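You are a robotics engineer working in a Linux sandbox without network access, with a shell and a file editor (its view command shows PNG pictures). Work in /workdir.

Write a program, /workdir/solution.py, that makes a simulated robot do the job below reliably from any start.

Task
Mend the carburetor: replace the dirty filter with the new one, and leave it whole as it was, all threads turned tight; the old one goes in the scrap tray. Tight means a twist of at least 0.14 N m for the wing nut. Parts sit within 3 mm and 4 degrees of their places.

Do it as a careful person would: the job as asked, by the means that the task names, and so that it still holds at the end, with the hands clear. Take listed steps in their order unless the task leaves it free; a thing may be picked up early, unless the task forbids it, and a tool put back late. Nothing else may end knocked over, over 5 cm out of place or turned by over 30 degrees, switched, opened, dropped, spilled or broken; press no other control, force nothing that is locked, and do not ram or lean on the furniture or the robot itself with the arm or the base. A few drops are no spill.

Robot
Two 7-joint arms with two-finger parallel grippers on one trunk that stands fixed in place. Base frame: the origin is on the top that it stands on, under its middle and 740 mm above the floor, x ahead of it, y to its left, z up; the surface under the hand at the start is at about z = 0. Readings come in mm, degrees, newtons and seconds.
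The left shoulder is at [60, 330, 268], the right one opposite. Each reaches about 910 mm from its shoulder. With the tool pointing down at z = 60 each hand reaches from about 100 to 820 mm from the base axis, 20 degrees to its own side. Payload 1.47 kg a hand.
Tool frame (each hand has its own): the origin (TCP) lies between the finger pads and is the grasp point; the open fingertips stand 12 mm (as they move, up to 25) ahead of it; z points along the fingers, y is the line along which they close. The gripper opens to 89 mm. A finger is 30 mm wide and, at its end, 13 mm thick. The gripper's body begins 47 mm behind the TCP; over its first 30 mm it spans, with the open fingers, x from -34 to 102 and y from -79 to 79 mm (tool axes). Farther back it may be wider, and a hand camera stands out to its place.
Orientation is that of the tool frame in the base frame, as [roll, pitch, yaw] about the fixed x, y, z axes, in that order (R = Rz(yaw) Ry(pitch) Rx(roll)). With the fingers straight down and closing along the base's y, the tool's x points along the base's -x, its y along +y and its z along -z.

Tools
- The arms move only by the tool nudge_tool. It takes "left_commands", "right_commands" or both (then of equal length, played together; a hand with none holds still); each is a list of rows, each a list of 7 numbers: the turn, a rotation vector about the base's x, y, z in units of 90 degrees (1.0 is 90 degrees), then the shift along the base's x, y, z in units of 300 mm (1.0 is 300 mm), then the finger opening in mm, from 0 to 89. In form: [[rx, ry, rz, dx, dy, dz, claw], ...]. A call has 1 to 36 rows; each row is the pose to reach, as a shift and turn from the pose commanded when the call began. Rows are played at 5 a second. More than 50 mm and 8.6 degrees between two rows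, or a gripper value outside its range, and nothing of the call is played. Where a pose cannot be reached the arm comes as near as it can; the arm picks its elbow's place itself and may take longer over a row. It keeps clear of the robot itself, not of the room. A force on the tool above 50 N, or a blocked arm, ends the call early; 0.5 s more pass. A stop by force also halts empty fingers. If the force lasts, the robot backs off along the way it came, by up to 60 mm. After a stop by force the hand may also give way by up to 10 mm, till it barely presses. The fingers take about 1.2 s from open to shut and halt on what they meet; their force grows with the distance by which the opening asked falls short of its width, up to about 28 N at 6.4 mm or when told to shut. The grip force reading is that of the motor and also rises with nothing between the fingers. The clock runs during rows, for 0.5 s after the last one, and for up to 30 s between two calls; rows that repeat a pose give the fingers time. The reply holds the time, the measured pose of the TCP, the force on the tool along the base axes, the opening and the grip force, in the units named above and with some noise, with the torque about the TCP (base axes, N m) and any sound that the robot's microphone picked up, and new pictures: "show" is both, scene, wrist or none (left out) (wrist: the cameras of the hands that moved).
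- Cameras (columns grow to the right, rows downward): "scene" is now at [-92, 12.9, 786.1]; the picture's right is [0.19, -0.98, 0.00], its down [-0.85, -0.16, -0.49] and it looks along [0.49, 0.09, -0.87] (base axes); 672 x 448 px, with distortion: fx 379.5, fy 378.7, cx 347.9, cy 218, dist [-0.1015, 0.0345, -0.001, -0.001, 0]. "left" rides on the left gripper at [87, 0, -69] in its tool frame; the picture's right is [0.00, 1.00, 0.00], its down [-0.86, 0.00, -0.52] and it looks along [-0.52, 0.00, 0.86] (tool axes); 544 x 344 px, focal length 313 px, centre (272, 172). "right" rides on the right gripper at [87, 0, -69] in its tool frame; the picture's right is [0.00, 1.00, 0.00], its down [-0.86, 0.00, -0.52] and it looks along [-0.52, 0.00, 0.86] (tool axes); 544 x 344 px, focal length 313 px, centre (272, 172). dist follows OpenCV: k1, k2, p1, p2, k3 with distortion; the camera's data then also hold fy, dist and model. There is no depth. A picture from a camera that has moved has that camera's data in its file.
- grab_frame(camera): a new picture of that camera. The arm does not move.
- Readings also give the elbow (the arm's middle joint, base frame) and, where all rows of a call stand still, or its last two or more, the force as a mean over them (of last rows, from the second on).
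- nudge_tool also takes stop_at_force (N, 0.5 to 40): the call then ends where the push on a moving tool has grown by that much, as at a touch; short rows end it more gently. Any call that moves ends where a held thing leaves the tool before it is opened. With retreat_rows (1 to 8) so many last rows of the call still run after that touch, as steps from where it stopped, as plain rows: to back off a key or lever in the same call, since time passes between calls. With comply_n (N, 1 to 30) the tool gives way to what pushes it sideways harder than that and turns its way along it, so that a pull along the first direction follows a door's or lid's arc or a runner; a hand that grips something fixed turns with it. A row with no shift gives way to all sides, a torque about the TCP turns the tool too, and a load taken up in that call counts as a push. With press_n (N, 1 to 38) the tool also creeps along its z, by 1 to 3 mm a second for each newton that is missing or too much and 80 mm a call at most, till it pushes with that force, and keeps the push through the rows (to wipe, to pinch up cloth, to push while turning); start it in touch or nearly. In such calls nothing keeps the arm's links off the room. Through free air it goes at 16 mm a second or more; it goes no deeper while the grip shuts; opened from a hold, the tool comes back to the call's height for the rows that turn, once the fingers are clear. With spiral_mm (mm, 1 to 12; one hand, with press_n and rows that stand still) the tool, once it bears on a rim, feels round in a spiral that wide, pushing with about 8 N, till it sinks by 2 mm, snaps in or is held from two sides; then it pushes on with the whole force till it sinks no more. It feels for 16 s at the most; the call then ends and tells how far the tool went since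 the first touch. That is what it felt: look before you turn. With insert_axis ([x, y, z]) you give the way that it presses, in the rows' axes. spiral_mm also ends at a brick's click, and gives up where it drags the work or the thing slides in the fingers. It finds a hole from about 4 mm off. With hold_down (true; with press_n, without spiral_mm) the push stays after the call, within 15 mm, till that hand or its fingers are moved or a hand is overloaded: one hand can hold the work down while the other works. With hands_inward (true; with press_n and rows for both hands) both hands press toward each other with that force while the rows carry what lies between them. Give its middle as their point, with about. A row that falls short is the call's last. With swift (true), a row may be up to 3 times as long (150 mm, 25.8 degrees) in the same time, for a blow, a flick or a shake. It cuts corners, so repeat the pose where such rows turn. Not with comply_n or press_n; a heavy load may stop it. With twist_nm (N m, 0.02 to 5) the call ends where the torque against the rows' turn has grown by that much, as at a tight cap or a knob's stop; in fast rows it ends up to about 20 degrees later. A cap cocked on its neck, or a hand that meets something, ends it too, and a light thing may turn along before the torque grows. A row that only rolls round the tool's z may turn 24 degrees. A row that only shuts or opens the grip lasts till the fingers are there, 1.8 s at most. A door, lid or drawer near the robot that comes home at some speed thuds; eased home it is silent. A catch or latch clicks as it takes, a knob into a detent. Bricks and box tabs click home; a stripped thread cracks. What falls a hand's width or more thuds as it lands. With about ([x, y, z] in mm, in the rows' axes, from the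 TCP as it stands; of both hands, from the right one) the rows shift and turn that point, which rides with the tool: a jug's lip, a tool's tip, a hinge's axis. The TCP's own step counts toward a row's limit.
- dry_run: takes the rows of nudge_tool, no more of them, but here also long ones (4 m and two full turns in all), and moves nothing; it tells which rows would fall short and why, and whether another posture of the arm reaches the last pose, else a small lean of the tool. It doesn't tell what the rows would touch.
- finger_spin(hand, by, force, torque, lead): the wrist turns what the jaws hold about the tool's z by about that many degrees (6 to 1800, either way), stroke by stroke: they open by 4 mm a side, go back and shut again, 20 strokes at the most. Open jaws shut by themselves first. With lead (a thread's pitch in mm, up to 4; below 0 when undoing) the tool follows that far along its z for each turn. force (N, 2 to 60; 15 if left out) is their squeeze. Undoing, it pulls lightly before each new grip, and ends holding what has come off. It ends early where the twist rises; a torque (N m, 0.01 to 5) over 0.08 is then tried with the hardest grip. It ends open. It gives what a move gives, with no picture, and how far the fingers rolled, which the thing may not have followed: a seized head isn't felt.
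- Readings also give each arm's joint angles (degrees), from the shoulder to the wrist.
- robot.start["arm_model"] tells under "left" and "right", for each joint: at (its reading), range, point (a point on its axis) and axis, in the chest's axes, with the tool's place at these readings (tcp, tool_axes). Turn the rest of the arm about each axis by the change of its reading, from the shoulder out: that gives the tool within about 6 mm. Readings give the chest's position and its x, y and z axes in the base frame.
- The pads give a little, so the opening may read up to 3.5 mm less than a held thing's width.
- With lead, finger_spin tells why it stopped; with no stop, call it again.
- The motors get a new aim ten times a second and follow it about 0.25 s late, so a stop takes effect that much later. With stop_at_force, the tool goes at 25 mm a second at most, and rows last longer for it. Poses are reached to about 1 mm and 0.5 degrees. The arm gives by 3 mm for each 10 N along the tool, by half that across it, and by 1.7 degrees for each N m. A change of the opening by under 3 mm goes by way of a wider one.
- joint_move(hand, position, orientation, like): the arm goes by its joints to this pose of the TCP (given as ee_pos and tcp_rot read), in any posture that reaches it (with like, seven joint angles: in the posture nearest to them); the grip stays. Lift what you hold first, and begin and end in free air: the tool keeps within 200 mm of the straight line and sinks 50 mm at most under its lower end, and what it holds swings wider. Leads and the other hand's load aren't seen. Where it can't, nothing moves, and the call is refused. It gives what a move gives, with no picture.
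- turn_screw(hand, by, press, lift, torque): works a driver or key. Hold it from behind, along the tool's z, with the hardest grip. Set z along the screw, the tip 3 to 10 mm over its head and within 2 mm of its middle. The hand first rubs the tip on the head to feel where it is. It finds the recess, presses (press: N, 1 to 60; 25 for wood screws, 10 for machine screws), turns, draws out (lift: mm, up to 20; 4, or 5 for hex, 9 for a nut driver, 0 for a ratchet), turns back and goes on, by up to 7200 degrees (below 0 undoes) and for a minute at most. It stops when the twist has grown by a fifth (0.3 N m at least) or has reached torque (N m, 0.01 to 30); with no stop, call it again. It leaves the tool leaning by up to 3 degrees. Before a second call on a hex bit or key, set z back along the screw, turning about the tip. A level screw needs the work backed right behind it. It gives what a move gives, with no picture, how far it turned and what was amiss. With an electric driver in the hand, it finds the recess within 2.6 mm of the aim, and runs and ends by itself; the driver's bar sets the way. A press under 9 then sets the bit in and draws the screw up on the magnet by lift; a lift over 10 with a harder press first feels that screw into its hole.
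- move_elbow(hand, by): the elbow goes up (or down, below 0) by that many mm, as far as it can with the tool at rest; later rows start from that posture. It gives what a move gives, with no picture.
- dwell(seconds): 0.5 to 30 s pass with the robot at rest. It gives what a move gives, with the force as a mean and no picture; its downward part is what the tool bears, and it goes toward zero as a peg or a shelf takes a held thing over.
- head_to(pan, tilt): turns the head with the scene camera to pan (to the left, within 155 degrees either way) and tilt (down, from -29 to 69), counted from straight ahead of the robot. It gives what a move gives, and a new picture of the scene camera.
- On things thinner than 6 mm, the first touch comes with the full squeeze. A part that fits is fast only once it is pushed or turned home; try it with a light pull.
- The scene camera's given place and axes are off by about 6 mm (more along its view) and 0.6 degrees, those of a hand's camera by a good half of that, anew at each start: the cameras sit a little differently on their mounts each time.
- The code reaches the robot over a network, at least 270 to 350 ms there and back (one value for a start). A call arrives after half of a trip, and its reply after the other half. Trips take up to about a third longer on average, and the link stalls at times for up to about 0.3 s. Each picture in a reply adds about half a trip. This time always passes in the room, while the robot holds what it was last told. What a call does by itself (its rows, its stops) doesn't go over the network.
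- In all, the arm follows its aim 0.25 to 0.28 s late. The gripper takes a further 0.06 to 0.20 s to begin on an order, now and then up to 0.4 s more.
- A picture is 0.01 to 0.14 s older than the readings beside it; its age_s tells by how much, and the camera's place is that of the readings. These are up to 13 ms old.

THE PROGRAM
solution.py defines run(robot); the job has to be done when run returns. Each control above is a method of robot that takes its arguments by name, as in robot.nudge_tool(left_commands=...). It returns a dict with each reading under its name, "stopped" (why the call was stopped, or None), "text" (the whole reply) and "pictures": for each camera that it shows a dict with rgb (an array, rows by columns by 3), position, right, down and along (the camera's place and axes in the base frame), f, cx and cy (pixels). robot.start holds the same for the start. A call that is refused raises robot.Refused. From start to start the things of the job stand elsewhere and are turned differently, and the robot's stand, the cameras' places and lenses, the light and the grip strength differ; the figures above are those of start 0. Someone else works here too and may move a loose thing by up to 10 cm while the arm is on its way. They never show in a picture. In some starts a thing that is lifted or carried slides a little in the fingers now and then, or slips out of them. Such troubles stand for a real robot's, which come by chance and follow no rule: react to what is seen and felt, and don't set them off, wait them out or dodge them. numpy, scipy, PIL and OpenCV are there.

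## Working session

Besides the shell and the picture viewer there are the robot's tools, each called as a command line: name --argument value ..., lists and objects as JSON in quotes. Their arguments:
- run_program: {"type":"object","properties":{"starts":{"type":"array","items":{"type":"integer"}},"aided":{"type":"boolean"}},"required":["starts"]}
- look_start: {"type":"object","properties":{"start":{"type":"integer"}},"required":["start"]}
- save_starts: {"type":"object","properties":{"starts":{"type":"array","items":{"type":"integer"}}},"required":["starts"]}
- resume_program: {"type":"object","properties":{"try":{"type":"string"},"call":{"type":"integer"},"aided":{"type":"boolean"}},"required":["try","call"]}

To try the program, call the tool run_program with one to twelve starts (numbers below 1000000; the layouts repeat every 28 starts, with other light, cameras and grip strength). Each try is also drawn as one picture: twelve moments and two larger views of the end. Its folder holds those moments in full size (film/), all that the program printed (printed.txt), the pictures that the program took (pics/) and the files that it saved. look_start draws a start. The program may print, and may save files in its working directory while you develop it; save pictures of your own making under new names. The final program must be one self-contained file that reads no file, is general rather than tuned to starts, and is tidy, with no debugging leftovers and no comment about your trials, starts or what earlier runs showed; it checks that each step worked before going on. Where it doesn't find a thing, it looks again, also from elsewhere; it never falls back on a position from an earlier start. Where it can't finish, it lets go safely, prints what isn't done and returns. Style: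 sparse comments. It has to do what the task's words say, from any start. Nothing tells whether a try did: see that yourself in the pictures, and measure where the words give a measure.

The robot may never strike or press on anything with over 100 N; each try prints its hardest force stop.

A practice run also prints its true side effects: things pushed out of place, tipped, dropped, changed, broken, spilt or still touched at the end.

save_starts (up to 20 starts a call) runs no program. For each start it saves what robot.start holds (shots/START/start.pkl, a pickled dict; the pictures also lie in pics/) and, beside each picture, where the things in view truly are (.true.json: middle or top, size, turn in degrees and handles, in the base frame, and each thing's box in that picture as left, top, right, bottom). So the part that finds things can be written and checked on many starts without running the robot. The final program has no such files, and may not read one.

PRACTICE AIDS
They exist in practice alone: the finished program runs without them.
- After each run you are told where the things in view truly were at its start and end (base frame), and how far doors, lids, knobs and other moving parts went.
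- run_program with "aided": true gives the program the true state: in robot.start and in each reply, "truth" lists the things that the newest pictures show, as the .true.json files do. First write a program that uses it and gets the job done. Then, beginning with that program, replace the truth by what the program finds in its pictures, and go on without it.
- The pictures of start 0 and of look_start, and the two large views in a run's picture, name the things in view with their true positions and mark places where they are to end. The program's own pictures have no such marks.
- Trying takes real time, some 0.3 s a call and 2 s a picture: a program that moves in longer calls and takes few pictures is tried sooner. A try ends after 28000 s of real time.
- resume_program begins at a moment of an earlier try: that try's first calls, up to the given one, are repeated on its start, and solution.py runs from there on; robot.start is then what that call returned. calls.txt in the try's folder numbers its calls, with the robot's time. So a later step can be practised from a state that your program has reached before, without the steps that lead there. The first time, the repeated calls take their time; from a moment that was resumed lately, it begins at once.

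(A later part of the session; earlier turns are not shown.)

```bash
cd /workdir; wc -l dev/core.py dev/debug.py; cat dev/core.py
```

```text
 1038 dev/core.py
   70 dev/debug.py
 1108 total
"""Change the carburetor's air filter. Millimetres and degrees, base frame."""
import itertools
import math

import cv2
import numpy as np
from scipy.optimize import least_squares
from scipy.spatial.transform import Rotation

UP = np.array([0.0, 0.0, 1.0])
FLAT = np.array([1.0, 1.0, 0.0])
NONE = np.zeros(3)
LEVEL = np.eye(3)
DOWN = np.diag([-1.0, 1.0, -1.0])
RNG = np.random.default_rng(0)

# Heights of the carburetor's seats and of the tray's floor above the bench.
PAN, LID_SEAT, NUT_SEAT, STUD_TOP, TRAY_FLOOR = 98.0, 143.0, 174.0, 183.0, 4.0
PITCH = 1.25
NUT_GRIP = 27.5
SOLID = -1000
CAMERA = np.array([87.0, 0.0, -69.0])
TRAVEL = 260.0


class Slipped(Exception):
    """This attempt went wrong; the part has to be looked for again."""


class Stuck(Exception):
    """The job cannot go on."""


# ---------------------------------------------------------------- geometry

def norm(v):
    return np.linalg.norm(v, axis=-1)


def unit(angle):
    a = np.radians(angle)
    return np.stack([np.cos(a), np.sin(a), 0 * a], -1)


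def heading(v):
    return math.degrees(math.atan2(v[1], v[0]))


def near(angle, to, period=360):
    return to + (angle - to + period / 2) % period - period / 2


def ramp(x, zero, one):
    return np.clip((x - zero) / (one - zero), 0, 1)


def turned(vector):
    return Rotation.from_rotvec(vector, degrees=True).as_matrix()


def rotvec(turn):
    return Rotation.from_matrix(turn).as_rotvec(degrees=True)


def rz(angle):
    return turned(np.multiply.outer(angle, UP))


def lean_of(axis):
    """The turn vector that tips the vertical onto this axis."""
    side = np.cross(UP, axis)
    return side / (norm(side) + 1e-12) * math.degrees(math.acos(np.clip(axis[2], -1, 1)))


def attitude(yaw, lean):
    return turned(lean) @ rz(yaw) @ DOWN


def yaw_and_lean(axes, about):
    lean = lean_of(-axes[:, 2])
    return near(heading(turned(-lean) @ -axes[:, 0]), about), lean


def grid(centre, reach, step, first=LEVEL[0], second=LEVEL[1]):
    a, b = np.meshgrid(*[np.arange(-reach, reach + step / 2, step)] * 2)
    return centre + np.outer(a, first) + np.outer(b, second)


def circle(radius, z, count=24):
    return radius * unit(np.arange(count) * 360 / count) + z * UP


def freedom(shifts=(), turns=()):
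    return np.array([np.r_[s, NONE] for s in shifts] + [np.r_[NONE, t] for t in turns])


# ---------------------------------------------------------------- parts
# An edge sample is a point, a tangent, the normals of the two faces, and 1 if it also shows as a crease.

def normals_of(outline):
    side = np.roll(outline, -1, 0) - outline
    return np.c_[side[:, 1], -side[:, 0]] / norm(side)[:, None]


def lathe(profile, corners, step, crease=1):
    normals = normals_of(np.array(profile, float))
    rows = []
    for i in corners:
        r, z = profile[i]
        for out in circle(1, 0, round(2 * math.pi * r / step)):
            faces = [n[0] * out + n[1] * UP for n in (normals[i - 1], normals[i])]
            rows.append(np.r_[r * out + z * UP, np.cross(UP, out), faces[0], faces[1], crease])
    return np.array(rows)


def prism(outline, low, high, step, sides, corners, crease=1, axes=LEVEL):
    outline = np.array(outline, float)
    normals = np.c_[normals_of(outline), np.zeros(len(outline))]
    lines = [(np.r_[outline[i], low], np.r_[outline[i], high], normals[i - 1], normals[i]) for i in corners]
    lines += [(np.r_[outline[i], z], np.r_[outline[(i + 1) % len(outline)], z], normals[i], end)
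              for i in sides for z, end in ((low, -UP), (high, UP))]
    rows = []
    for a, b, n1, n2 in lines:
        count = max(1, round(norm(b - a) / step))
        for f in (np.arange(count) + 0.5) / count:
            rows.append(np.r_[(np.array([a + f * (b - a), (b - a) / norm(b - a), n1, n2]) @ axes).ravel(), crease])
    return np.array(rows)


class Part:
    """A thing's looks and how to hold it. Its origin is the middle of its underside."""

    def __init__(self, name, edges, tone, face, colour, rings, grips=(), opening=0):
        self.name, self.edges, self.tone = name, np.vstack(edges).astype(np.float32), tone
        self.face, self.colour = np.array(face, np.float32), colour
        self.rings = rings      # its bulk, as inner radius, outer radius and top
        self.radius, self.height = np.max(rings, 0)[1:]
        self.grips, self.opening = grips, opening       # TCP, tool axes and the width held
        self.pos, self.turn = None, LEVEL

    @property
    def tilt(self):
        return norm(lean_of(self.turn[:, 2]))


def make_lid():
    profile = [(0, 0), (86, 0), (86, 5), (83.1, 7.3), (24, 15), (22.5, 28.6), (20.2, 31), (0, 31)]
    grips = [(40 * UP, rz(a) @ DOWN, 44.5) for a in range(0, 360, 15)]
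    return Part('lid', [lathe(profile, (1, 2, 3), 5), lathe(profile, (5, 6), 2.5)], 'any',
                np.vstack([circle(74, 8), circle(40, 13, 12)]), 'grey',
                [(SOLID, 86, 9), (SOLID, 55, 13), (SOLID, 23, 31)], grips, 75)


def make_filter(name, tone, colour, profile, crease):
    grips = [(69.3 * unit(a) + 46 * UP, rz(a + side) @ DOWN, 21) for a in range(0, 360, 15) for side in (-90, 90)]
    return Part(name, [lathe(profile, range(len(profile)), 4, crease)], tone,
                circle(69.5, 49.6, 40), colour, [(59, 80, 50)], grips, 52)


def make_nut():
    wing = [(7.5, 3.5), (13.8, 5.9), (18.8, 12.8), (17.7, 18.8), (12, 19), (6.2, 10.7)]
    edges = [lathe([(3.2, 0), (7.3, 0), (7.3, 10), (3.2, 10)], (1, 2, 3), 1.2),
             prism(circle(7.3, 0, 20)[:, :2], 0, 10, 1.2, (), range(20), 0)]
    edges += [prism(wing, -1.6, 1.6, 1.2, range(5), range(1, 5), 1, np.array([[s, 0, 0], UP, LEVEL[1]]))
              for s in (-1, 1)]
    face = [(s * x, 0, z) for s in (-1, 1) for x, z in ((5, 9), (9, 9), (12, 12), (15, 12), (15, 16))]
    return Part('wing nut', edges, 'any', face, 'grey', [(SOLID, 19, 19)],
                [(NUT_GRIP * UP, rz(a) @ DOWN, 14.5) for a in (0, 180)], 48)


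def make_tray():
    rim = prism(115 * np.array([(1, 1), (-1, 1), (-1, -1), (1, -1)]), 0, 35, 6, range(4), (), 0)
    return Part('scrap tray', [rim], 'yellow', grid(TRAY_FLOOR * UP, 90, 36), 'yellow',
                [(111, 116, 35), (SOLID, 116, TRAY_FLOOR)])


# ---------------------------------------------------------------- seeing

class View:
    def __init__(self, picture, mount=np.zeros(6), hidden=()):
        self.picture = picture
        self.focal = picture['f'], picture.get('fy', picture['f'])
        self.centre = picture['cx'] - 0.5, picture['cy'] - 0.5
        self.dist = np.array(picture.get('dist', np.zeros(5)), float)
        self.rgb = cv2.GaussianBlur(picture['rgb'].astype(np.float32), (0, 0), 0.6)
        self.remount(mount)
        self.clear = np.zeros(self.rgb.shape[:2], np.float32)
        self.clear[2:-2, 2:-2] = 1
        for solid in hidden:
            cv2.fillConvexPoly(self.clear, cv2.convexHull(np.stack(self.pixels(solid), -1).astype(np.int32)), 0)
        self.maps = {}

    def remount(self, error):
        axes = np.array([self.picture[k] for k in ('right', 'down', 'along')], float)
        self.eye = self.picture['position'] + error[:3] @ axes
        self.axes = turned(-error[3:]) @ axes

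    def lens(self, x, y):
        if self.dist.any():
            k1, k2, p1, p2, k3 = map(float, self.dist)
            r2 = np.minimum(x * x + y * y, 3)
            gain = 1 + r2 * (k1 + r2 * (k2 + r2 * k3))
            x, y = (x * gain + 2 * p1 * x * y + p2 * (r2 + 2 * x * x),
                    y * gain + 2 * p2 * x * y + p1 * (r2 + 2 * y * y))
        return tuple((a * f + c).astype(np.float32) for a, f, c in zip((x, y), self.focal, self.centre))

    def pixels(self, points):
        q = (points - self.eye) @ self.axes.T
        depth = np.maximum(q[..., 2], 5)
        return self.lens(q[..., 0] / depth, q[..., 1] / depth)

    def sample(self, image, points):
        return cv2.remap(image, *(np.atleast_2d(a) for a in self.pixels(points)), cv2.INTER_LINEAR)

    def tone(self, name):
        if name not in self.maps:
            r, g, b = cv2.split(self.rgb)
            red, blue = np.log((r + 6) / (g + 6)), np.log((b + 6) / (g + 6))
            self.maps.update(
                any=np.log(self.rgb + 25) / 1.7,
                red=(r - g) / 100,
                orange=ramp(red, 0.2, 0.5) * ramp(red - blue, 0.3, 0.6),
                yellow=ramp(red - blue, 0.25, 0.6) * ramp(red, -0.2, 0.05) * ramp(red, 0.55, 0.35),
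                grey=ramp(red + blue, -0.5, -0.1) * ramp(red - blue, 0.7, 0.4),
                green=ramp(red + blue, -0.15, -0.35) * ramp(red, 0, -0.15))
        return self.maps[name]

    def field(self, name, blur):
        """Edge strength and doubled edge direction, as two channels."""
        if (name, 0) not in self.maps:
            gx, gy = (np.atleast_3d(cv2.Scharr(self.tone(name), -1, *d, scale=1 / 32)) for d in ((1, 0), (0, 1)))
            field = np.stack([(gy * gy - gx * gx).sum(2), -2 * (gx * gy).sum(2)], -1)
            size = np.sqrt(norm(field)) + 1e-6
            self.maps[name, 0] = field * (self.clear / (size * (size + 0.06)))[..., None]
        if (name, blur) not in self.maps:
            self.maps[name, blur] = cv2.GaussianBlur(self.maps[name, 0], (0, 0), blur)
        return self.maps[name, blur]

    def match(self, part, blur, centres, turns, skip=1):
        """For each pose: how well each edge and face sample agrees with the picture, and how much each counts."""
        point, tangent, n1, n2, crease = np.split(part.edges[::skip], (3, 6, 9, 12), 1)
        to_camera = (self.axes @ turns).astype(np.float32)
        offset = ((centres - self.eye) @ self.axes.T).astype(np.float32)
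        eye = -np.einsum('nij,ni->nj', to_camera, offset)
        facing1, facing2 = (eye @ n.T - (n * point).sum(1) for n in (n1, n2))
        open_on = np.clip(np.minimum(facing1, facing2) * (4 / norm(eye))[:, None], 0, 1)
        shown = (facing1 * facing2 < 0) + open_on * crease.T

        def spin(vectors):
            return (to_camera.reshape(-1, 3) @ vectors.T).reshape(len(centres), 3, -1)

        def flatten(points):
            q = spin(points) + offset[..., None]
            depth = np.maximum(q[:, 2], 5)
            return q[:, 0] / depth, q[:, 1] / depth

        x, y = flatten(point)
        t = spin(tangent)
        tx, ty = t[:, 0] - x * t[:, 2], t[:, 1] - y * t[:, 2]
        length2 = tx * tx + ty * ty + 1e-6
        at, on_face = self.lens(x, y), self.lens(*flatten(part.face))
        field = cv2.remap(self.field(part.tone, blur), *at, cv2.INTER_LINEAR)
        return ((field[..., 0] * (tx * tx - ty * ty) + field[..., 1] * 2 * tx * ty) / length2,
                shown * np.sqrt(np.minimum(length2, 1)) * cv2.remap(self.clear, *at, cv2.INTER_NEAREST),
                cv2.remap(self.tone(part.colour), *on_face, cv2.INTER_LINEAR),
                cv2.remap(self.clear, *on_face, cv2.INTER_NEAREST))


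def score(views, part, blur, centres, turns, skip=1):
    total = np.zeros(len(centres))
    for view in views:
        for i in range(0, len(centres), 500):
            edge, weight, colour, clear = view.match(part, blur, centres[i:i + 500], turns[i:i + 500], skip)
            total[i:i + 500] += (edge * weight).mean(1) * max(1, blur / 2) + 0.08 * ((colour - 0.4) * clear).mean(1)
    return total / len(views)


def climb(views, part, centre, turn, free, blurs):
    """Cross-entropy search. Each row of free is a shift and a turn of one standard deviation."""
    mean, root, pivot = np.zeros(len(free)), np.eye(len(free)), turn[:, 2] * part.height / 2

    def poses(x):
        step = np.atleast_2d(x) @ free
        spin = turned(step[:, 3:])
        return centre + pivot + step[:, :3] - spin @ pivot, spin @ turn

    for blur in np.repeat(blurs, 2 * len(free)):
        x = mean + RNG.standard_normal((20 * len(free), len(free))) @ root.T
        best = x[np.argsort(-score(views, part, blur, *poses(x)))[:len(x) // 5]]
        spread = 0.6 * (best - mean).T @ (best - mean) / len(best) + 0.4 * root @ root.T
        mean, root = best.mean(0), np.linalg.cholesky(spread + 1e-8 * np.eye(len(free)))
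    return tuple(a[0] for a in poses(mean))


class Fit:
    def __init__(self, views, part, pos, turn):
        self.pos, self.turn = pos, turn
        self.score = score(views, part, 0.7, pos[None], turn[None])[0]
        edge, weight, colour, clear = (np.hstack(a) for a in zip(*(
            view.match(part, 0.7, pos[None], turn[None]) for view in views)))
        self.edges = ((edge > 0.2) * weight).sum() / (weight.sum() + 1e-6)
        self.colour = (colour * clear).sum() / (clear.sum() + 1e-6)
        self.seen = clear.mean()

    def good(self, edges=0.6, seen=0.5):
        return self.edges > edges and self.colour > 0.45 and self.seen > seen


def locate(views, part, centres, turns, free, tries=1):
    """Fits reached from the most promising of the given poses, best first."""
    centres = np.atleast_2d(centres)
    turns = np.broadcast_to(turns, (len(centres), 3, 3))
    reach = np.abs(free[:, :3]).max() * views[0].focal[0] / norm(centres.mean(0) - views[0].eye)
    blurs = [b for b in (8, 4, 2) if b < reach] + [1.2, 0.7]
    promise = score(views, part, blurs[0], centres, turns, 3)
    fits = []
    for _ in range(min(tries, len(centres))):
        i = promise.argmax()
        fits.append(Fit(views, part, *climb(views, part, centres[i], turns[i], free, blurs)))
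        alike = (turns * turns[i]).sum((1, 2)) > 2.7
        promise[alike & (norm(centres - centres[i]) < part.radius / 3)] = -np.inf
    return sorted(fits, key=lambda fit: -fit.score)


# ---------------------------------------------------------------- moving

def fingertip(width):
    return math.sqrt(55 ** 2 - (width / 2 - 8.9) ** 2) - 30


def gripper_points(width):
    """Points on the gripper's underside, in the tool frame."""
    tip, y = fingertip(width), width / 2
    finger = [(y, tip), (y + 13, tip), (y + 20, tip - 25), (y + 28, -25), (max(y + 35, 55), -40)]
    return np.vstack([[(x, s * y, z) for x in (-15, 0, 15) for s in (-1, 1) for y, z in finger],
                      [(x, y, z) for x in (50, 80, 110) for y in (-24, 0, 24) for z in (-45, -90)],
                      circle(42, -47, 12), circle(52, -110, 12), circle(55, -200, 12)])


class Hand:
    def __init__(self, robot, side):
        self.robot, self.side = robot, side
        self.sign = 1 if side == 'right' else -1
        self.shoulder = np.array([60.0, -330.0 * self.sign, 268.0])
        self.mount = np.zeros(6)
        self.held = None
        self.read(robot.start)
        self.claw, self.parked = 80, False
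        self.adopt(self.mid_yaw(self.pos))

    def read(self, reply):
        self.pos = np.array(reply[self.side + '_ee_pos'], float)
        self.axes = Rotation.from_euler('xyz', reply[self.side + '_tcp_rot'], degrees=True).as_matrix()
        self.width = reply[self.side + '_gripper_width']
        if self.held:
            self.held.pos, self.held.turn = self.pos + self.axes @ self.offset, self.axes @ self.twist
< truncated lines 361-690 >
...for yaw, height in poses:
            hand.travel(self.stud - 10 * unit(yaw) + height * UP, attitude(yaw, NONE))
            view = hand.look()
            fit = locate([view], part, grid(part.pos, 40, 4), LEVEL, freedom(4 * LEVEL), 2)[0]
            if not fit.good():
                return None
            if not known:
                self.stud = fit.pos * FLAT
                part.pos = self.stud + part.pos[2] * UP
            views.append(view)
            seen.append(view.axes @ (fit.pos - view.eye))

        def errors(x):
            stud = part.pos + np.r_[x[6:], 0]
            rows = [x / [4, 4, 4, 0.3, 0.3, 0.3, *[0.1 if known else 10] * 2]]
            for view, spot in zip(views, seen):
                view.remount(x[:6])
                rows.append((view.axes @ (stud - view.eye) - spot) / [0.25, 0.25, 0.5])
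            return np.concatenate(rows)

        x = least_squares(errors, np.zeros(8), loss='soft_l1').x
        if np.abs(errors(x)).max() > 8:
            return None
        hand.mount = x[:6]
        if not known:
            self.stud = self.stud + np.r_[x[6:], 0]
        return views

    def survey(self):
        hand = self.right
        for view in self.overviews():
            fit = self.level_fits([view], self.lid, np.array([300, 0, 0]), 500, [LID_SEAT])[0]
            if not fit.good() or hand.elbow(fit.pos, DOWN) > 200:
                continue
            self.lid.pos, self.stud = fit.pos, fit.pos * FLAT
            for part in (self.new, self.tray):
                fit = self.level_fits([view], part, self.stud, 450, [0])[0]
                if fit.good():
                    part.pos, part.turn = fit.pos, fit.turn
            mid = hand.mid_yaw(self.stud)
            poses = [(mid + 125, 310), (mid + 35, 245), (mid - 55, 300), (mid - 145, 245)]
            views = self.calibrate(hand, self.lid, poses, False)
            if views and self.nut_on_stud(views, NUT_SEAT):
                self.lid.pos, self.old.pos = self.stud + LID_SEAT * UP, self.stud + PAN * UP
                return
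            hand.park()
        raise Stuck('the carburetor and its wing nut are not to be found')

    # ---- picking and placing

    def pick(self, part, hands):
        def placed(grip):
            return part.pos + part.turn @ grip[0], part.turn @ grip[1]

        for _ in range(4):
            cost, hand, grip = min(((self.cost(h, *placed(g), part.opening, part) + (0 if h in hands else 800), h, g)
                                    for h in self.hands for g in part.grips), key=lambda option: option[0])
            if cost == math.inf:
                raise Stuck(f'the {part.name} is out of reach')
            pos, axes = placed(grip)
            self.use(hand).claw = part.opening
            hand.travel(pos - 55 * axes[:, 2], axes)
            if self.track(part) < 4:
                break
        else:
            raise Slipped(f'the {part.name} does not keep still')
        pos, axes = placed(grip)
        hand.travel(pos - 40 * axes[:, 2], axes)
        if hand.touch(pos, 6):
            raise Slipped(f'the fingers met something above the {part.name}')
        if abs(hand.pinch(grip[2])) > 4:
            raise Slipped(f'missed the {part.name}')
        part.pos = part.pos + hand.axes[:, 1] * ((hand.pos - pos) @ hand.axes[:, 1])
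        hand.hold(part)
        hand.go(hand.aim + 15 * part.turn[:, 2] if part.tilt < 45 else hand.aim + 15 * UP, step=5)

    def over(self, goal, yaw):
        """The hand's pose that stands the held part level at the goal."""
        axes = attitude(yaw, NONE)
        tilt = lean_of((axes @ self.hand.twist)[:, 2])
        if norm(tilt) > 2.5:
            axes = turned(-tilt) @ axes
        return goal - axes @ self.hand.offset, axes

    def carry(self, goal, above, yaw=None):
        """Bring the held part to a height above the goal. Tells the yaw it is held at."""
        hand, part = self.hand, self.hand.held
        if yaw is None:
            def cost(a):
                pos, axes = self.over(goal, a)
                as_it_was = abs(heading((axes @ hand.twist)[:, 0])) if part is self.lid else 0
                return self.cost(hand, pos + 2 * UP, axes, hand.width + 20, part) + as_it_was
            yaw = min(hand.yaw + np.arange(-180, 180, 15), key=cost)
            if cost(yaw) == math.inf:
                raise Slipped(f'no room to set the {part.name} down')
        pos, axes = self.over(goal, yaw)
        hand.travel(pos * FLAT + TRAVEL * UP, axes)
        self.check_hold()
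        if above is not None:
            hand.travel(*self.over(goal + above * UP, yaw))
        return yaw

    def lower(self, goal, yaw, force=4):
        """Set the held part down by feel. Tells how far above the goal it touched."""
        hand = self.hand
        pos, axes = self.over(goal, yaw)
        hand.travel(pos * FLAT + hand.aim[2] * UP, axes)
        if not (hand.aim[2] > pos[2] + 10 and hand.touch(pos + 7 * UP, force + 1)):
            if not hand.touch(pos - 10 * UP, force, 1.5):
                raise Slipped(f'the {hand.held.name} touched nothing')
        return hand.pos[2] - pos[2]

    def release(self):
        hand = self.hand
        hand.open(max(hand.width + 22, 48 if hand.held is self.nut else 0))
        hand.go(hand.aim - 45 * hand.axes[:, 2], step=20)

    def set_aside(self):
        spot = self.free_spot(self.hand.held)
        if self.lower(spot, self.carry(spot, 55)) > 12:
            raise Slipped('the spot is taken')
        self.release()

    def seat(self, height, above):
        goal = self.stud + height * UP
        yaw = self.carry(goal, above)
        self.check_hold()
        self.lower(goal, yaw, 5)
        self.release()

    def scrap(self):
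        rim = [np.vstack([circle(r, z)[[i - 1, i]] for r in (56, 84) for z in (-2, 52)]) for i in range(24)]
        for _ in range(3):
            goal = self.tray.pos + TRAY_FLOOR * UP
            yaw = self.carry(goal, None)
            if self.track(self.tray, 15, [self.old.pos + piece @ self.old.turn.T for piece in rim]) < 15:
                break
        self.hand.travel(*self.over(goal + 45 * UP, yaw))
        self.lower(goal, yaw)
        self.release()

    def recover(self):
        """After a mishap: put down what is still held, and lift the empty hand clear."""
        hand = self.hand
        for _ in range(3):
            try:
                if hand.held and hand.width > hand.claw + 3:
                    hand.rise()
                    self.set_aside()
                else:
                    hand.open(max(hand.width + 22, 48))
                hand.rise()
                return
            except Slipped:
                pass
        raise Stuck('the hand cannot get clear')

    def bring(self, part, hands, place, done):
        for _ in range(8):
            try:
                self.find(part, hands)
                if done(part):
                    return
                self.pick(part, hands)
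                place() if self.hand in hands else self.set_aside()
            except Slipped as mishap:
                print(f'Trying again: {mishap}.')
                self.recover()
        raise Stuck(f'the {part.name} will not go to its place')

    def is_aside(self, part):
        return part.pos[2] < 12 and part.tilt < 5 and norm(part.pos - self.stud) > 110 + part.radius

    def is_scrapped(self, part):
        return np.abs((part.pos - self.tray.pos) @ self.tray.turn)[:2].max() < 40 and part.pos[2] < 10 and part.tilt < 5

    def is_seated(self, part, height):
        return norm(part.pos * FLAT - self.stud) < 2.3 and abs(part.pos[2] - height) < 1.8 and part.tilt < 2

    # ---- the wing nut

    def nut_on_stud(self, views, height):
        yaws, heights = (a.ravel() for a in np.meshgrid(np.arange(0, 180, 3), height + np.arange(-3, 4)))
        fit = locate(views, self.nut, self.stud + np.outer(heights, UP), rz(yaws),
                     freedom([0.5 * LEVEL[0], 0.5 * LEVEL[1], UP], [4 * UP]), 3)[0]
        if fit.good(0.45):
            self.nut.pos, self.nut.turn = fit.pos, fit.turn
        return fit.good(0.45)

    def grip_nut(self, way):
        """Take the nut by its hub, square to the wings, with room to turn it this way. Tells how much room."""
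        hand, nut = self.right, self.nut
        mid = hand.mid_yaw(self.stud)
        yaw = near(heading(nut.turn[:, 0]), mid - 72 * way, 180)
        pos = self.stud + (nut.pos[2] + NUT_GRIP) * UP
        if norm(hand.aim - pos) > 8:
            hand.claw = nut.opening
            hand.travel(pos + 25 * UP, attitude(yaw, NONE))
            if hand.touch(pos, 6):
                raise Slipped('the fingers met the wing nut')
        else:
            hand.open(nut.opening)
            hand.go(pos, yaw, NONE, swing=22)
        if abs(hand.pinch(14.5)) > 3:
            raise Slipped('missed the wing nut')
        return 162 - way * (yaw - mid)

    def turn_nut(self, by, slack=0, **options):
        hand, nut = self.right, self.nut
        yaw, z = hand.yaw, nut.pos[2]
        stopped = hand.move(self.stud + (z + NUT_GRIP + by * PITCH / 360) * UP, yaw + by, **options)
        done = near(hand.yaw, yaw + by / 2) - yaw - slack
        nut.pos, nut.turn = self.stud + (z + done * PITCH / 360) * UP, rz(yaw + done)
        return stopped

    def nut_holds(self):
        hand = self.right
        start = hand.aim
        if not hand.touch(start + 8 * UP, 3.5, 1):
            return False
        hand.go(start)
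        return True

    def undo_nut(self):
        hand, nut = self.right, self.nut
        for stroke in range(30):
            slack = 17 if stroke == 0 else 0        # a tight hub slips until the wings meet the pads
            if self.turn_nut(min(self.grip_nut(1), 180 + slack), slack, swing=20):
                raise Slipped('the wing nut did not turn')
            if nut.pos[2] > STUD_TOP - 3 and not self.nut_holds():
                nut.pos = hand.pos - NUT_GRIP * UP
                hand.hold(nut)
                return
        raise Slipped('the wing nut did not come off')

    def start_thread(self):
        hand, nut = self.right, self.nut
        top, mid = self.stud + STUD_TOP * UP, hand.mid_yaw(self.stud)
        for _ in range(3):
            yaw = self.carry(top, 8, mid + 120)
            self.check_hold()
            for _ in range(3):
                # The picture gives the line of sight to the nut, the touch its place on that line.
                high = self.lower(top, yaw, 3)
                sight = hand.offset - 9 * UP - CAMERA
                hand.offset = hand.offset + sight * high / sight[2]
                if abs(high) < 1.2:
                    break
                hand.go(hand.aim + 4 * UP)
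            else:
                raise Slipped('the wing nut does not find the stud')
            axis = hand.aim + attitude(hand.yaw, hand.lean) @ hand.offset
            hand.move(axis, hand.yaw - 270, rz(-270) @ hand.lean, pivot=hand.offset, press_n=3)
            if self.nut_holds():
                hand.open(nut.opening)
                return
        raise Slipped('the thread does not catch')

    def tighten(self):
        for _ in range(30):
            near_seat = self.nut.pos[2] < NUT_SEAT + 1.3
            if not self.turn_nut(-min(self.grip_nut(-1), 180), swing=6 if near_seat else 15, twist_nm=0.15):
                continue
            if self.right.yaw - self.right.mid_yaw(self.stud) < -115:
                self.grip_nut(-1)
            if 'torque' in (self.turn_nut(-50, swing=1.5, twist_nm=0.3) or ''):
                return True
        return False

    def see_nut(self, height):
        """Let go of the nut and measure it on the stud."""
        hand = self.right
        hand.open(70)
        hand.go(self.stud + (height + 50) * UP, lean=NONE)
        return self.nut_on_stud([hand.look()], height)

    def take_nut_off(self):
        hand, nut = self.right, self.nut
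        for _ in range(4):
            try:
                self.undo_nut()
                self.set_aside()
                break
            except Slipped as mishap:
                print(f'Trying again: {mishap}.')
                threaded = hand.held is None
                self.recover()
                if not (threaded and self.see_nut(nut.pos[2])):
                    break
        self.bring(nut, self.hands, self.set_aside, self.is_aside)

    def put_nut_on(self):
        nut = self.nut
        for _ in range(8):
            try:
                self.find(nut, [self.right])
                if nut.pos[2] < NUT_SEAT - 5 or norm(nut.pos * FLAT - self.stud) > 3:
                    self.pick(nut, [self.right])
                    if self.hand is not self.right:
                        self.set_aside()
                        continue
                    self.start_thread()
                    if not self.see_nut(STUD_TOP - 2):
                        raise Slipped('the wing nut is not on the stud')
                tight = self.tighten()
                if tight and self.see_nut(NUT_SEAT) and nut.pos[2] < NUT_SEAT + 1.5:
                    return
                self.take_nut_off()
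            except Slipped as mishap:
                print(f'Trying again: {mishap}.')
                self.recover()
        raise Stuck('the wing nut will not tighten on its seat')

    # ---- the steps

    def take_lid_off(self):
        self.bring(self.lid, [self.right], self.set_aside, self.is_aside)

    def scrap_old_filter(self):
        hand = self.use(self.left)
        mid = hand.mid_yaw(self.stud)
        self.calibrate(hand, self.old, [(mid + 90, 300), (mid, 245), (mid - 90, 300)], True)
        self.find(self.tray, [hand])
        self.bring(self.old, [hand], self.scrap, self.is_scrapped)

    def fit_new_filter(self):
        self.bring(self.new, [self.right], lambda: self.seat(PAN, 18), lambda part: self.is_seated(part, PAN))

    def put_lid_on(self):
        self.bring(self.lid, [self.right], lambda: self.seat(LID_SEAT, 45), lambda part: self.is_seated(part, LID_SEAT))

    def stand_clear(self):
        if self.hand.held or self.hand.width < 40:
            self.recover()
        self.hand.park()


def run(robot):
    job = Job(robot)
    steps = [('find the carburetor', job.survey), ('take the wing nut off', job.take_nut_off),
             ('take the lid off', job.take_lid_off), ('scrap the dirty filter', job.scrap_old_filter),
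             ('fit the new filter', job.fit_new_filter), ('put the lid on', job.put_lid_on),
             ('tighten the wing nut', job.put_nut_on)]
    try:
        while steps:
            steps[0][1]()
            steps.pop(0)
    except (Stuck, Slipped, robot.Refused) as reason:
        print(f'Stopped: {reason}. Not done: {", ".join(name for name, _ in steps)}.')
    try:
        job.stand_clear()
    except (Stuck, Slipped, robot.Refused) as reason:
        print(f'The hands are not clear: {reason}.')
```

```bash
cd /workdir; cat dev/debug.py; cat dev/build.sh; cat dev/ov.py; ls dev runs | head -100
```

```text
# ======== practice overlay ========
import pickle, time, functools
np.set_printoptions(precision=1, suppress=True, linewidth=200)
DBG = dict(n=0, truth={}, t=0, last=None)
NAMES = {'lid': 'air cleaner top', 'scrap tray': 'air scrap'}
def true_pose(part):
    t = DBG['truth'].get(NAMES.get(part.name, part.name))
    if not t: return ''
    if 'centre' not in t: return f"TRUE err {part.pos - np.array(t['top']) * FLAT}" if part.pos is not None else ''
    mid = part.pos + part.turn[:, 2] * part.height / 2 if part.pos is not None else NONE
    return f"TRUE {t['centre']} yaw {t['yaw']} tilt {t['tilt']} err {mid - t['centre']}"
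class Spy:
    def __init__(s, robot): s._r = robot; s.start = robot.start; s.Refused = robot.Refused
    def __getattr__(s, name):
        fn = getattr(s._r, name)
        def call(**kw):
            r = fn(**kw)
            DBG['truth'] = {t['name']: t for t in r.get('truth') or []}
            if name in ('grab_frame', 'head_to'):
                cam = kw.get('camera', 'scene'); l = DBG['last'] or s.start
                d = dict(r['pictures'][cam], cam=cam, truth=r.get('truth'))
                if cam != 'scene':
                    h = getattr(DBG['job'], cam); d.update(p=h.pos, R=h.axes, width=h.width, mount=h.mount)
                pickle.dump(d, open(f"{DBG['n']:03d}_{cam}.pkl", 'wb')); print('  pic', DBG['n'], cam); DBG['n'] += 1
            else:
                DBG['last'] = r
                side = kw.get('hand') or ('left' if 'left_commands' in kw else 'right')
                rows = kw.get(side + '_commands', [])
                opts = {k: v for k, v in kw.items() if not k.endswith('commands') and k not in ('hand', 'position', 'orientation', 'like')}
                j = np.round(r[side + '_joint angles']).astype(int)
                h = getattr(DBG['job'], side)
                ax = Rotation.from_euler('xyz', r[side + '_tcp_rot'], degrees=True).as_matrix(); yaw, lean = yaw_and_lean(ax, h.mid_yaw(np.array(r[side + '_ee_pos'])))
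                print('  .', side[0], name[:5], len(rows), opts or '', r[side + '_ee_pos'], f'a{yaw:.0f} l{norm(lean):.0f} w', r[side + '_gripper_width'], 'F', np.array(r.get(side + '_mean force', r[side + '_force'])), 'Mz', r[side + '_moment'][2], 'j3', j[2], 'j7', j[6], 'el', round(r[side + '_elbow'][0]), 't', r['t'])
                if r[side + '_elbow'][0] < -90: print('  !! ELBOW', r[side + '_elbow'])
                std = ('t:', 'left_', 'right_', 'chest', 'head', 'right joints', 'left joints', 'pictures', 'stops so far', 'hardest press')
                for l in r['text'].split('\n'):
                    if not l.startswith(std): print('     >>', l[:170])
            return r
        return call
def _wrap(name):
    fn = getattr(Job, name)
    def w(self, *a, **k):
        parts = [x for x in a if isinstance(x, Part)] or ([self.hand.held] if self.hand.held else []) or ([self.nut] if 'nut' in name else [])
        t0 = time.time()
        try: out = fn(self, *a, **k)
        except Exception as e:
            print(f'{name} RAISED {e!r}'); raise
        txt = ''
        if isinstance(out, list) and out and isinstance(out[0], Fit):
            txt = ' | '.join(f'{f.pos} t{norm(lean_of(f.turn[:, 2])):.0f} e{f.edges:.2f} c{f.colour:.2f} s{f.seen:.2f} sc{f.score:.2f}' for f in out[:3])
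            print(' ', name, parts[0].name if parts else '', txt, f'{time.time() - t0:.1f}s'); return out
        if parts:
            p = parts[0]; f = DBG.get('fit')
            txt = f'{p.name} {p.pos} yaw {heading(p.turn[:, 0]):.0f} tilt {p.tilt:.1f} ' + (f'e{f.edges:.2f} c{f.colour:.2f} s{f.seen:.2f} ' if f else '') + true_pose(p)
        if name == 'check_hold': txt += f' off {self.hand.offset}'
        if name == 'calibrate': txt = f'{a[0].side} mount {np.round(a[0].mount, 2).tolist()} stud {np.round(self.stud, 2).tolist()}'
        print(name, '' if out is None or isinstance(out, (list, View)) else (out if isinstance(out, (bool, np.bool_)) else np.round(out, 1)), txt)
        return out
    setattr(Job, name, w)
for _n in 'search find settle track check_hold calibrate nut_on_stud free_spot lower nut_holds tighten recover'.split(): _wrap(_n)
_locate = locate
def locate(*a, **k):
    out = _locate(*a, **k); DBG['fit'] = out[0]; return out
_init = Job.__init__
def _init2(self, robot): DBG['job'] = self; _init(self, robot)
Job.__init__ = _init2
_run = run
def run(robot): _run(Spy(robot))
#!/bin/bash
cd /workdir; cat dev/core.py dev/debug.py "$@" > solution.py; python -m py_compile solution.py
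"""helpers: load a dumped picture as core.View and draw a part on it"""
import sys, pickle, numpy as np, cv2, math
sys.path.insert(0, '/workdir/dev')
import core
from core import *
np.set_printoptions(precision=1, suppress=True, linewidth=200)
NAMES = {'lid': 'air cleaner top', 'scrap tray': 'air scrap'}
def load(path, mount=None):
    d = pickle.load(open(path, 'rb'))
    hidden = []
    if d['cam'] != 'scene':
        tip, y = fingertip(d['width']), d['width'] / 2
        outline = (-1, 1.5), (9, 1.5), (16, -18), (30, -40), (-1, -45)
        hidden = [np.array([(x, s * (y + dy), tip + dz) for x in (-16, 16) for dy, dz in outline]) @ d['R'].T + d['p'] for s in (-1, 1)]
    v = View(d, d.get('mount', np.zeros(6)) if mount is None else mount, hidden)
    v.d = d
    v.truth = {t['name']: t for t in d.get('truth') or []}
    return v
def draw(v, part, poses, half=None, scale=5):
    c = np.array(v.pixels(poses[0][0] + poses[0][1][:, 2] * part.height / 2))
    half = half or int(part.radius * 1.5 * v.focal[0] / norm(poses[0][0] - v.eye))
    M = np.array([[scale, 0, scale * (half - c[0])], [0, scale, scale * (half - c[1])]], float)
    img = cv2.warpAffine(np.ascontiguousarray(v.picture['rgb'][..., ::-1]), M, (2 * half * scale,) * 2, flags=cv2.INTER_CUBIC)
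    for (pos, turn), col in zip(poses, [(0, 0, 255), (0, 255, 255), (255, 0, 0)]):
        e, w, _, _ = v.match(part, 0.7, pos[None], turn[None])
        x, y = v.pixels(pos + part.edges[:, :3] @ turn.T)
        for a, b, ww in zip(x, y, w[0]):
            if ww > 0.2: cv2.circle(img, (int(round((a - c[0] + half) * scale)), int(round((b - c[1] + half) * scale))), 1, col, -1)
    return img
def tile(imgs, cols, size=420, out='/workdir/dev/v.png'):
    imgs = [cv2.resize(i, (size, size * i.shape[0] // i.shape[1]), interpolation=cv2.INTER_AREA) for i in imgs]
    while len(imgs) % cols: imgs.append(0 * imgs[0])
    cv2.imwrite(out, np.vstack([np.hstack(imgs[i:i + cols]) for i in range(0, len(imgs), cols)]))
dev:
aided.py
build.sh
col.py
core.py
core_v1.py
debug.py
kin.py
lib0.py
m0.png
m12.png
m24.png
mont.py
mot0.py
mounts.pkl
mountsL.pkl
ortho.py
ov.py
pk.py
pr.sh
t1.py
t10.py
t2.py
t3.py
t4.py
t5.py
t6.py
t7.py
t8.py
t9.py
v.png
v2.png
vis.py
x1.py
z.py

runs:
002_start1
004_start1
005_start1
006_start1
007_start1
008_start1
009_start1
010_start1
011_start1
012_start1
013_start0
013_start2
014_start0
014_start2
015_start1
016_start1
017_start1
018_start1
019_start0
019_start14
019_start2
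019_start21
019_start26
019_start3
019_start4
019_start9
020_start0
020_start14
020_start2
020_start21
020_start26
020_start3
020_start4
020_start5
020_start6
020_start7
020_start8
020_start9
```

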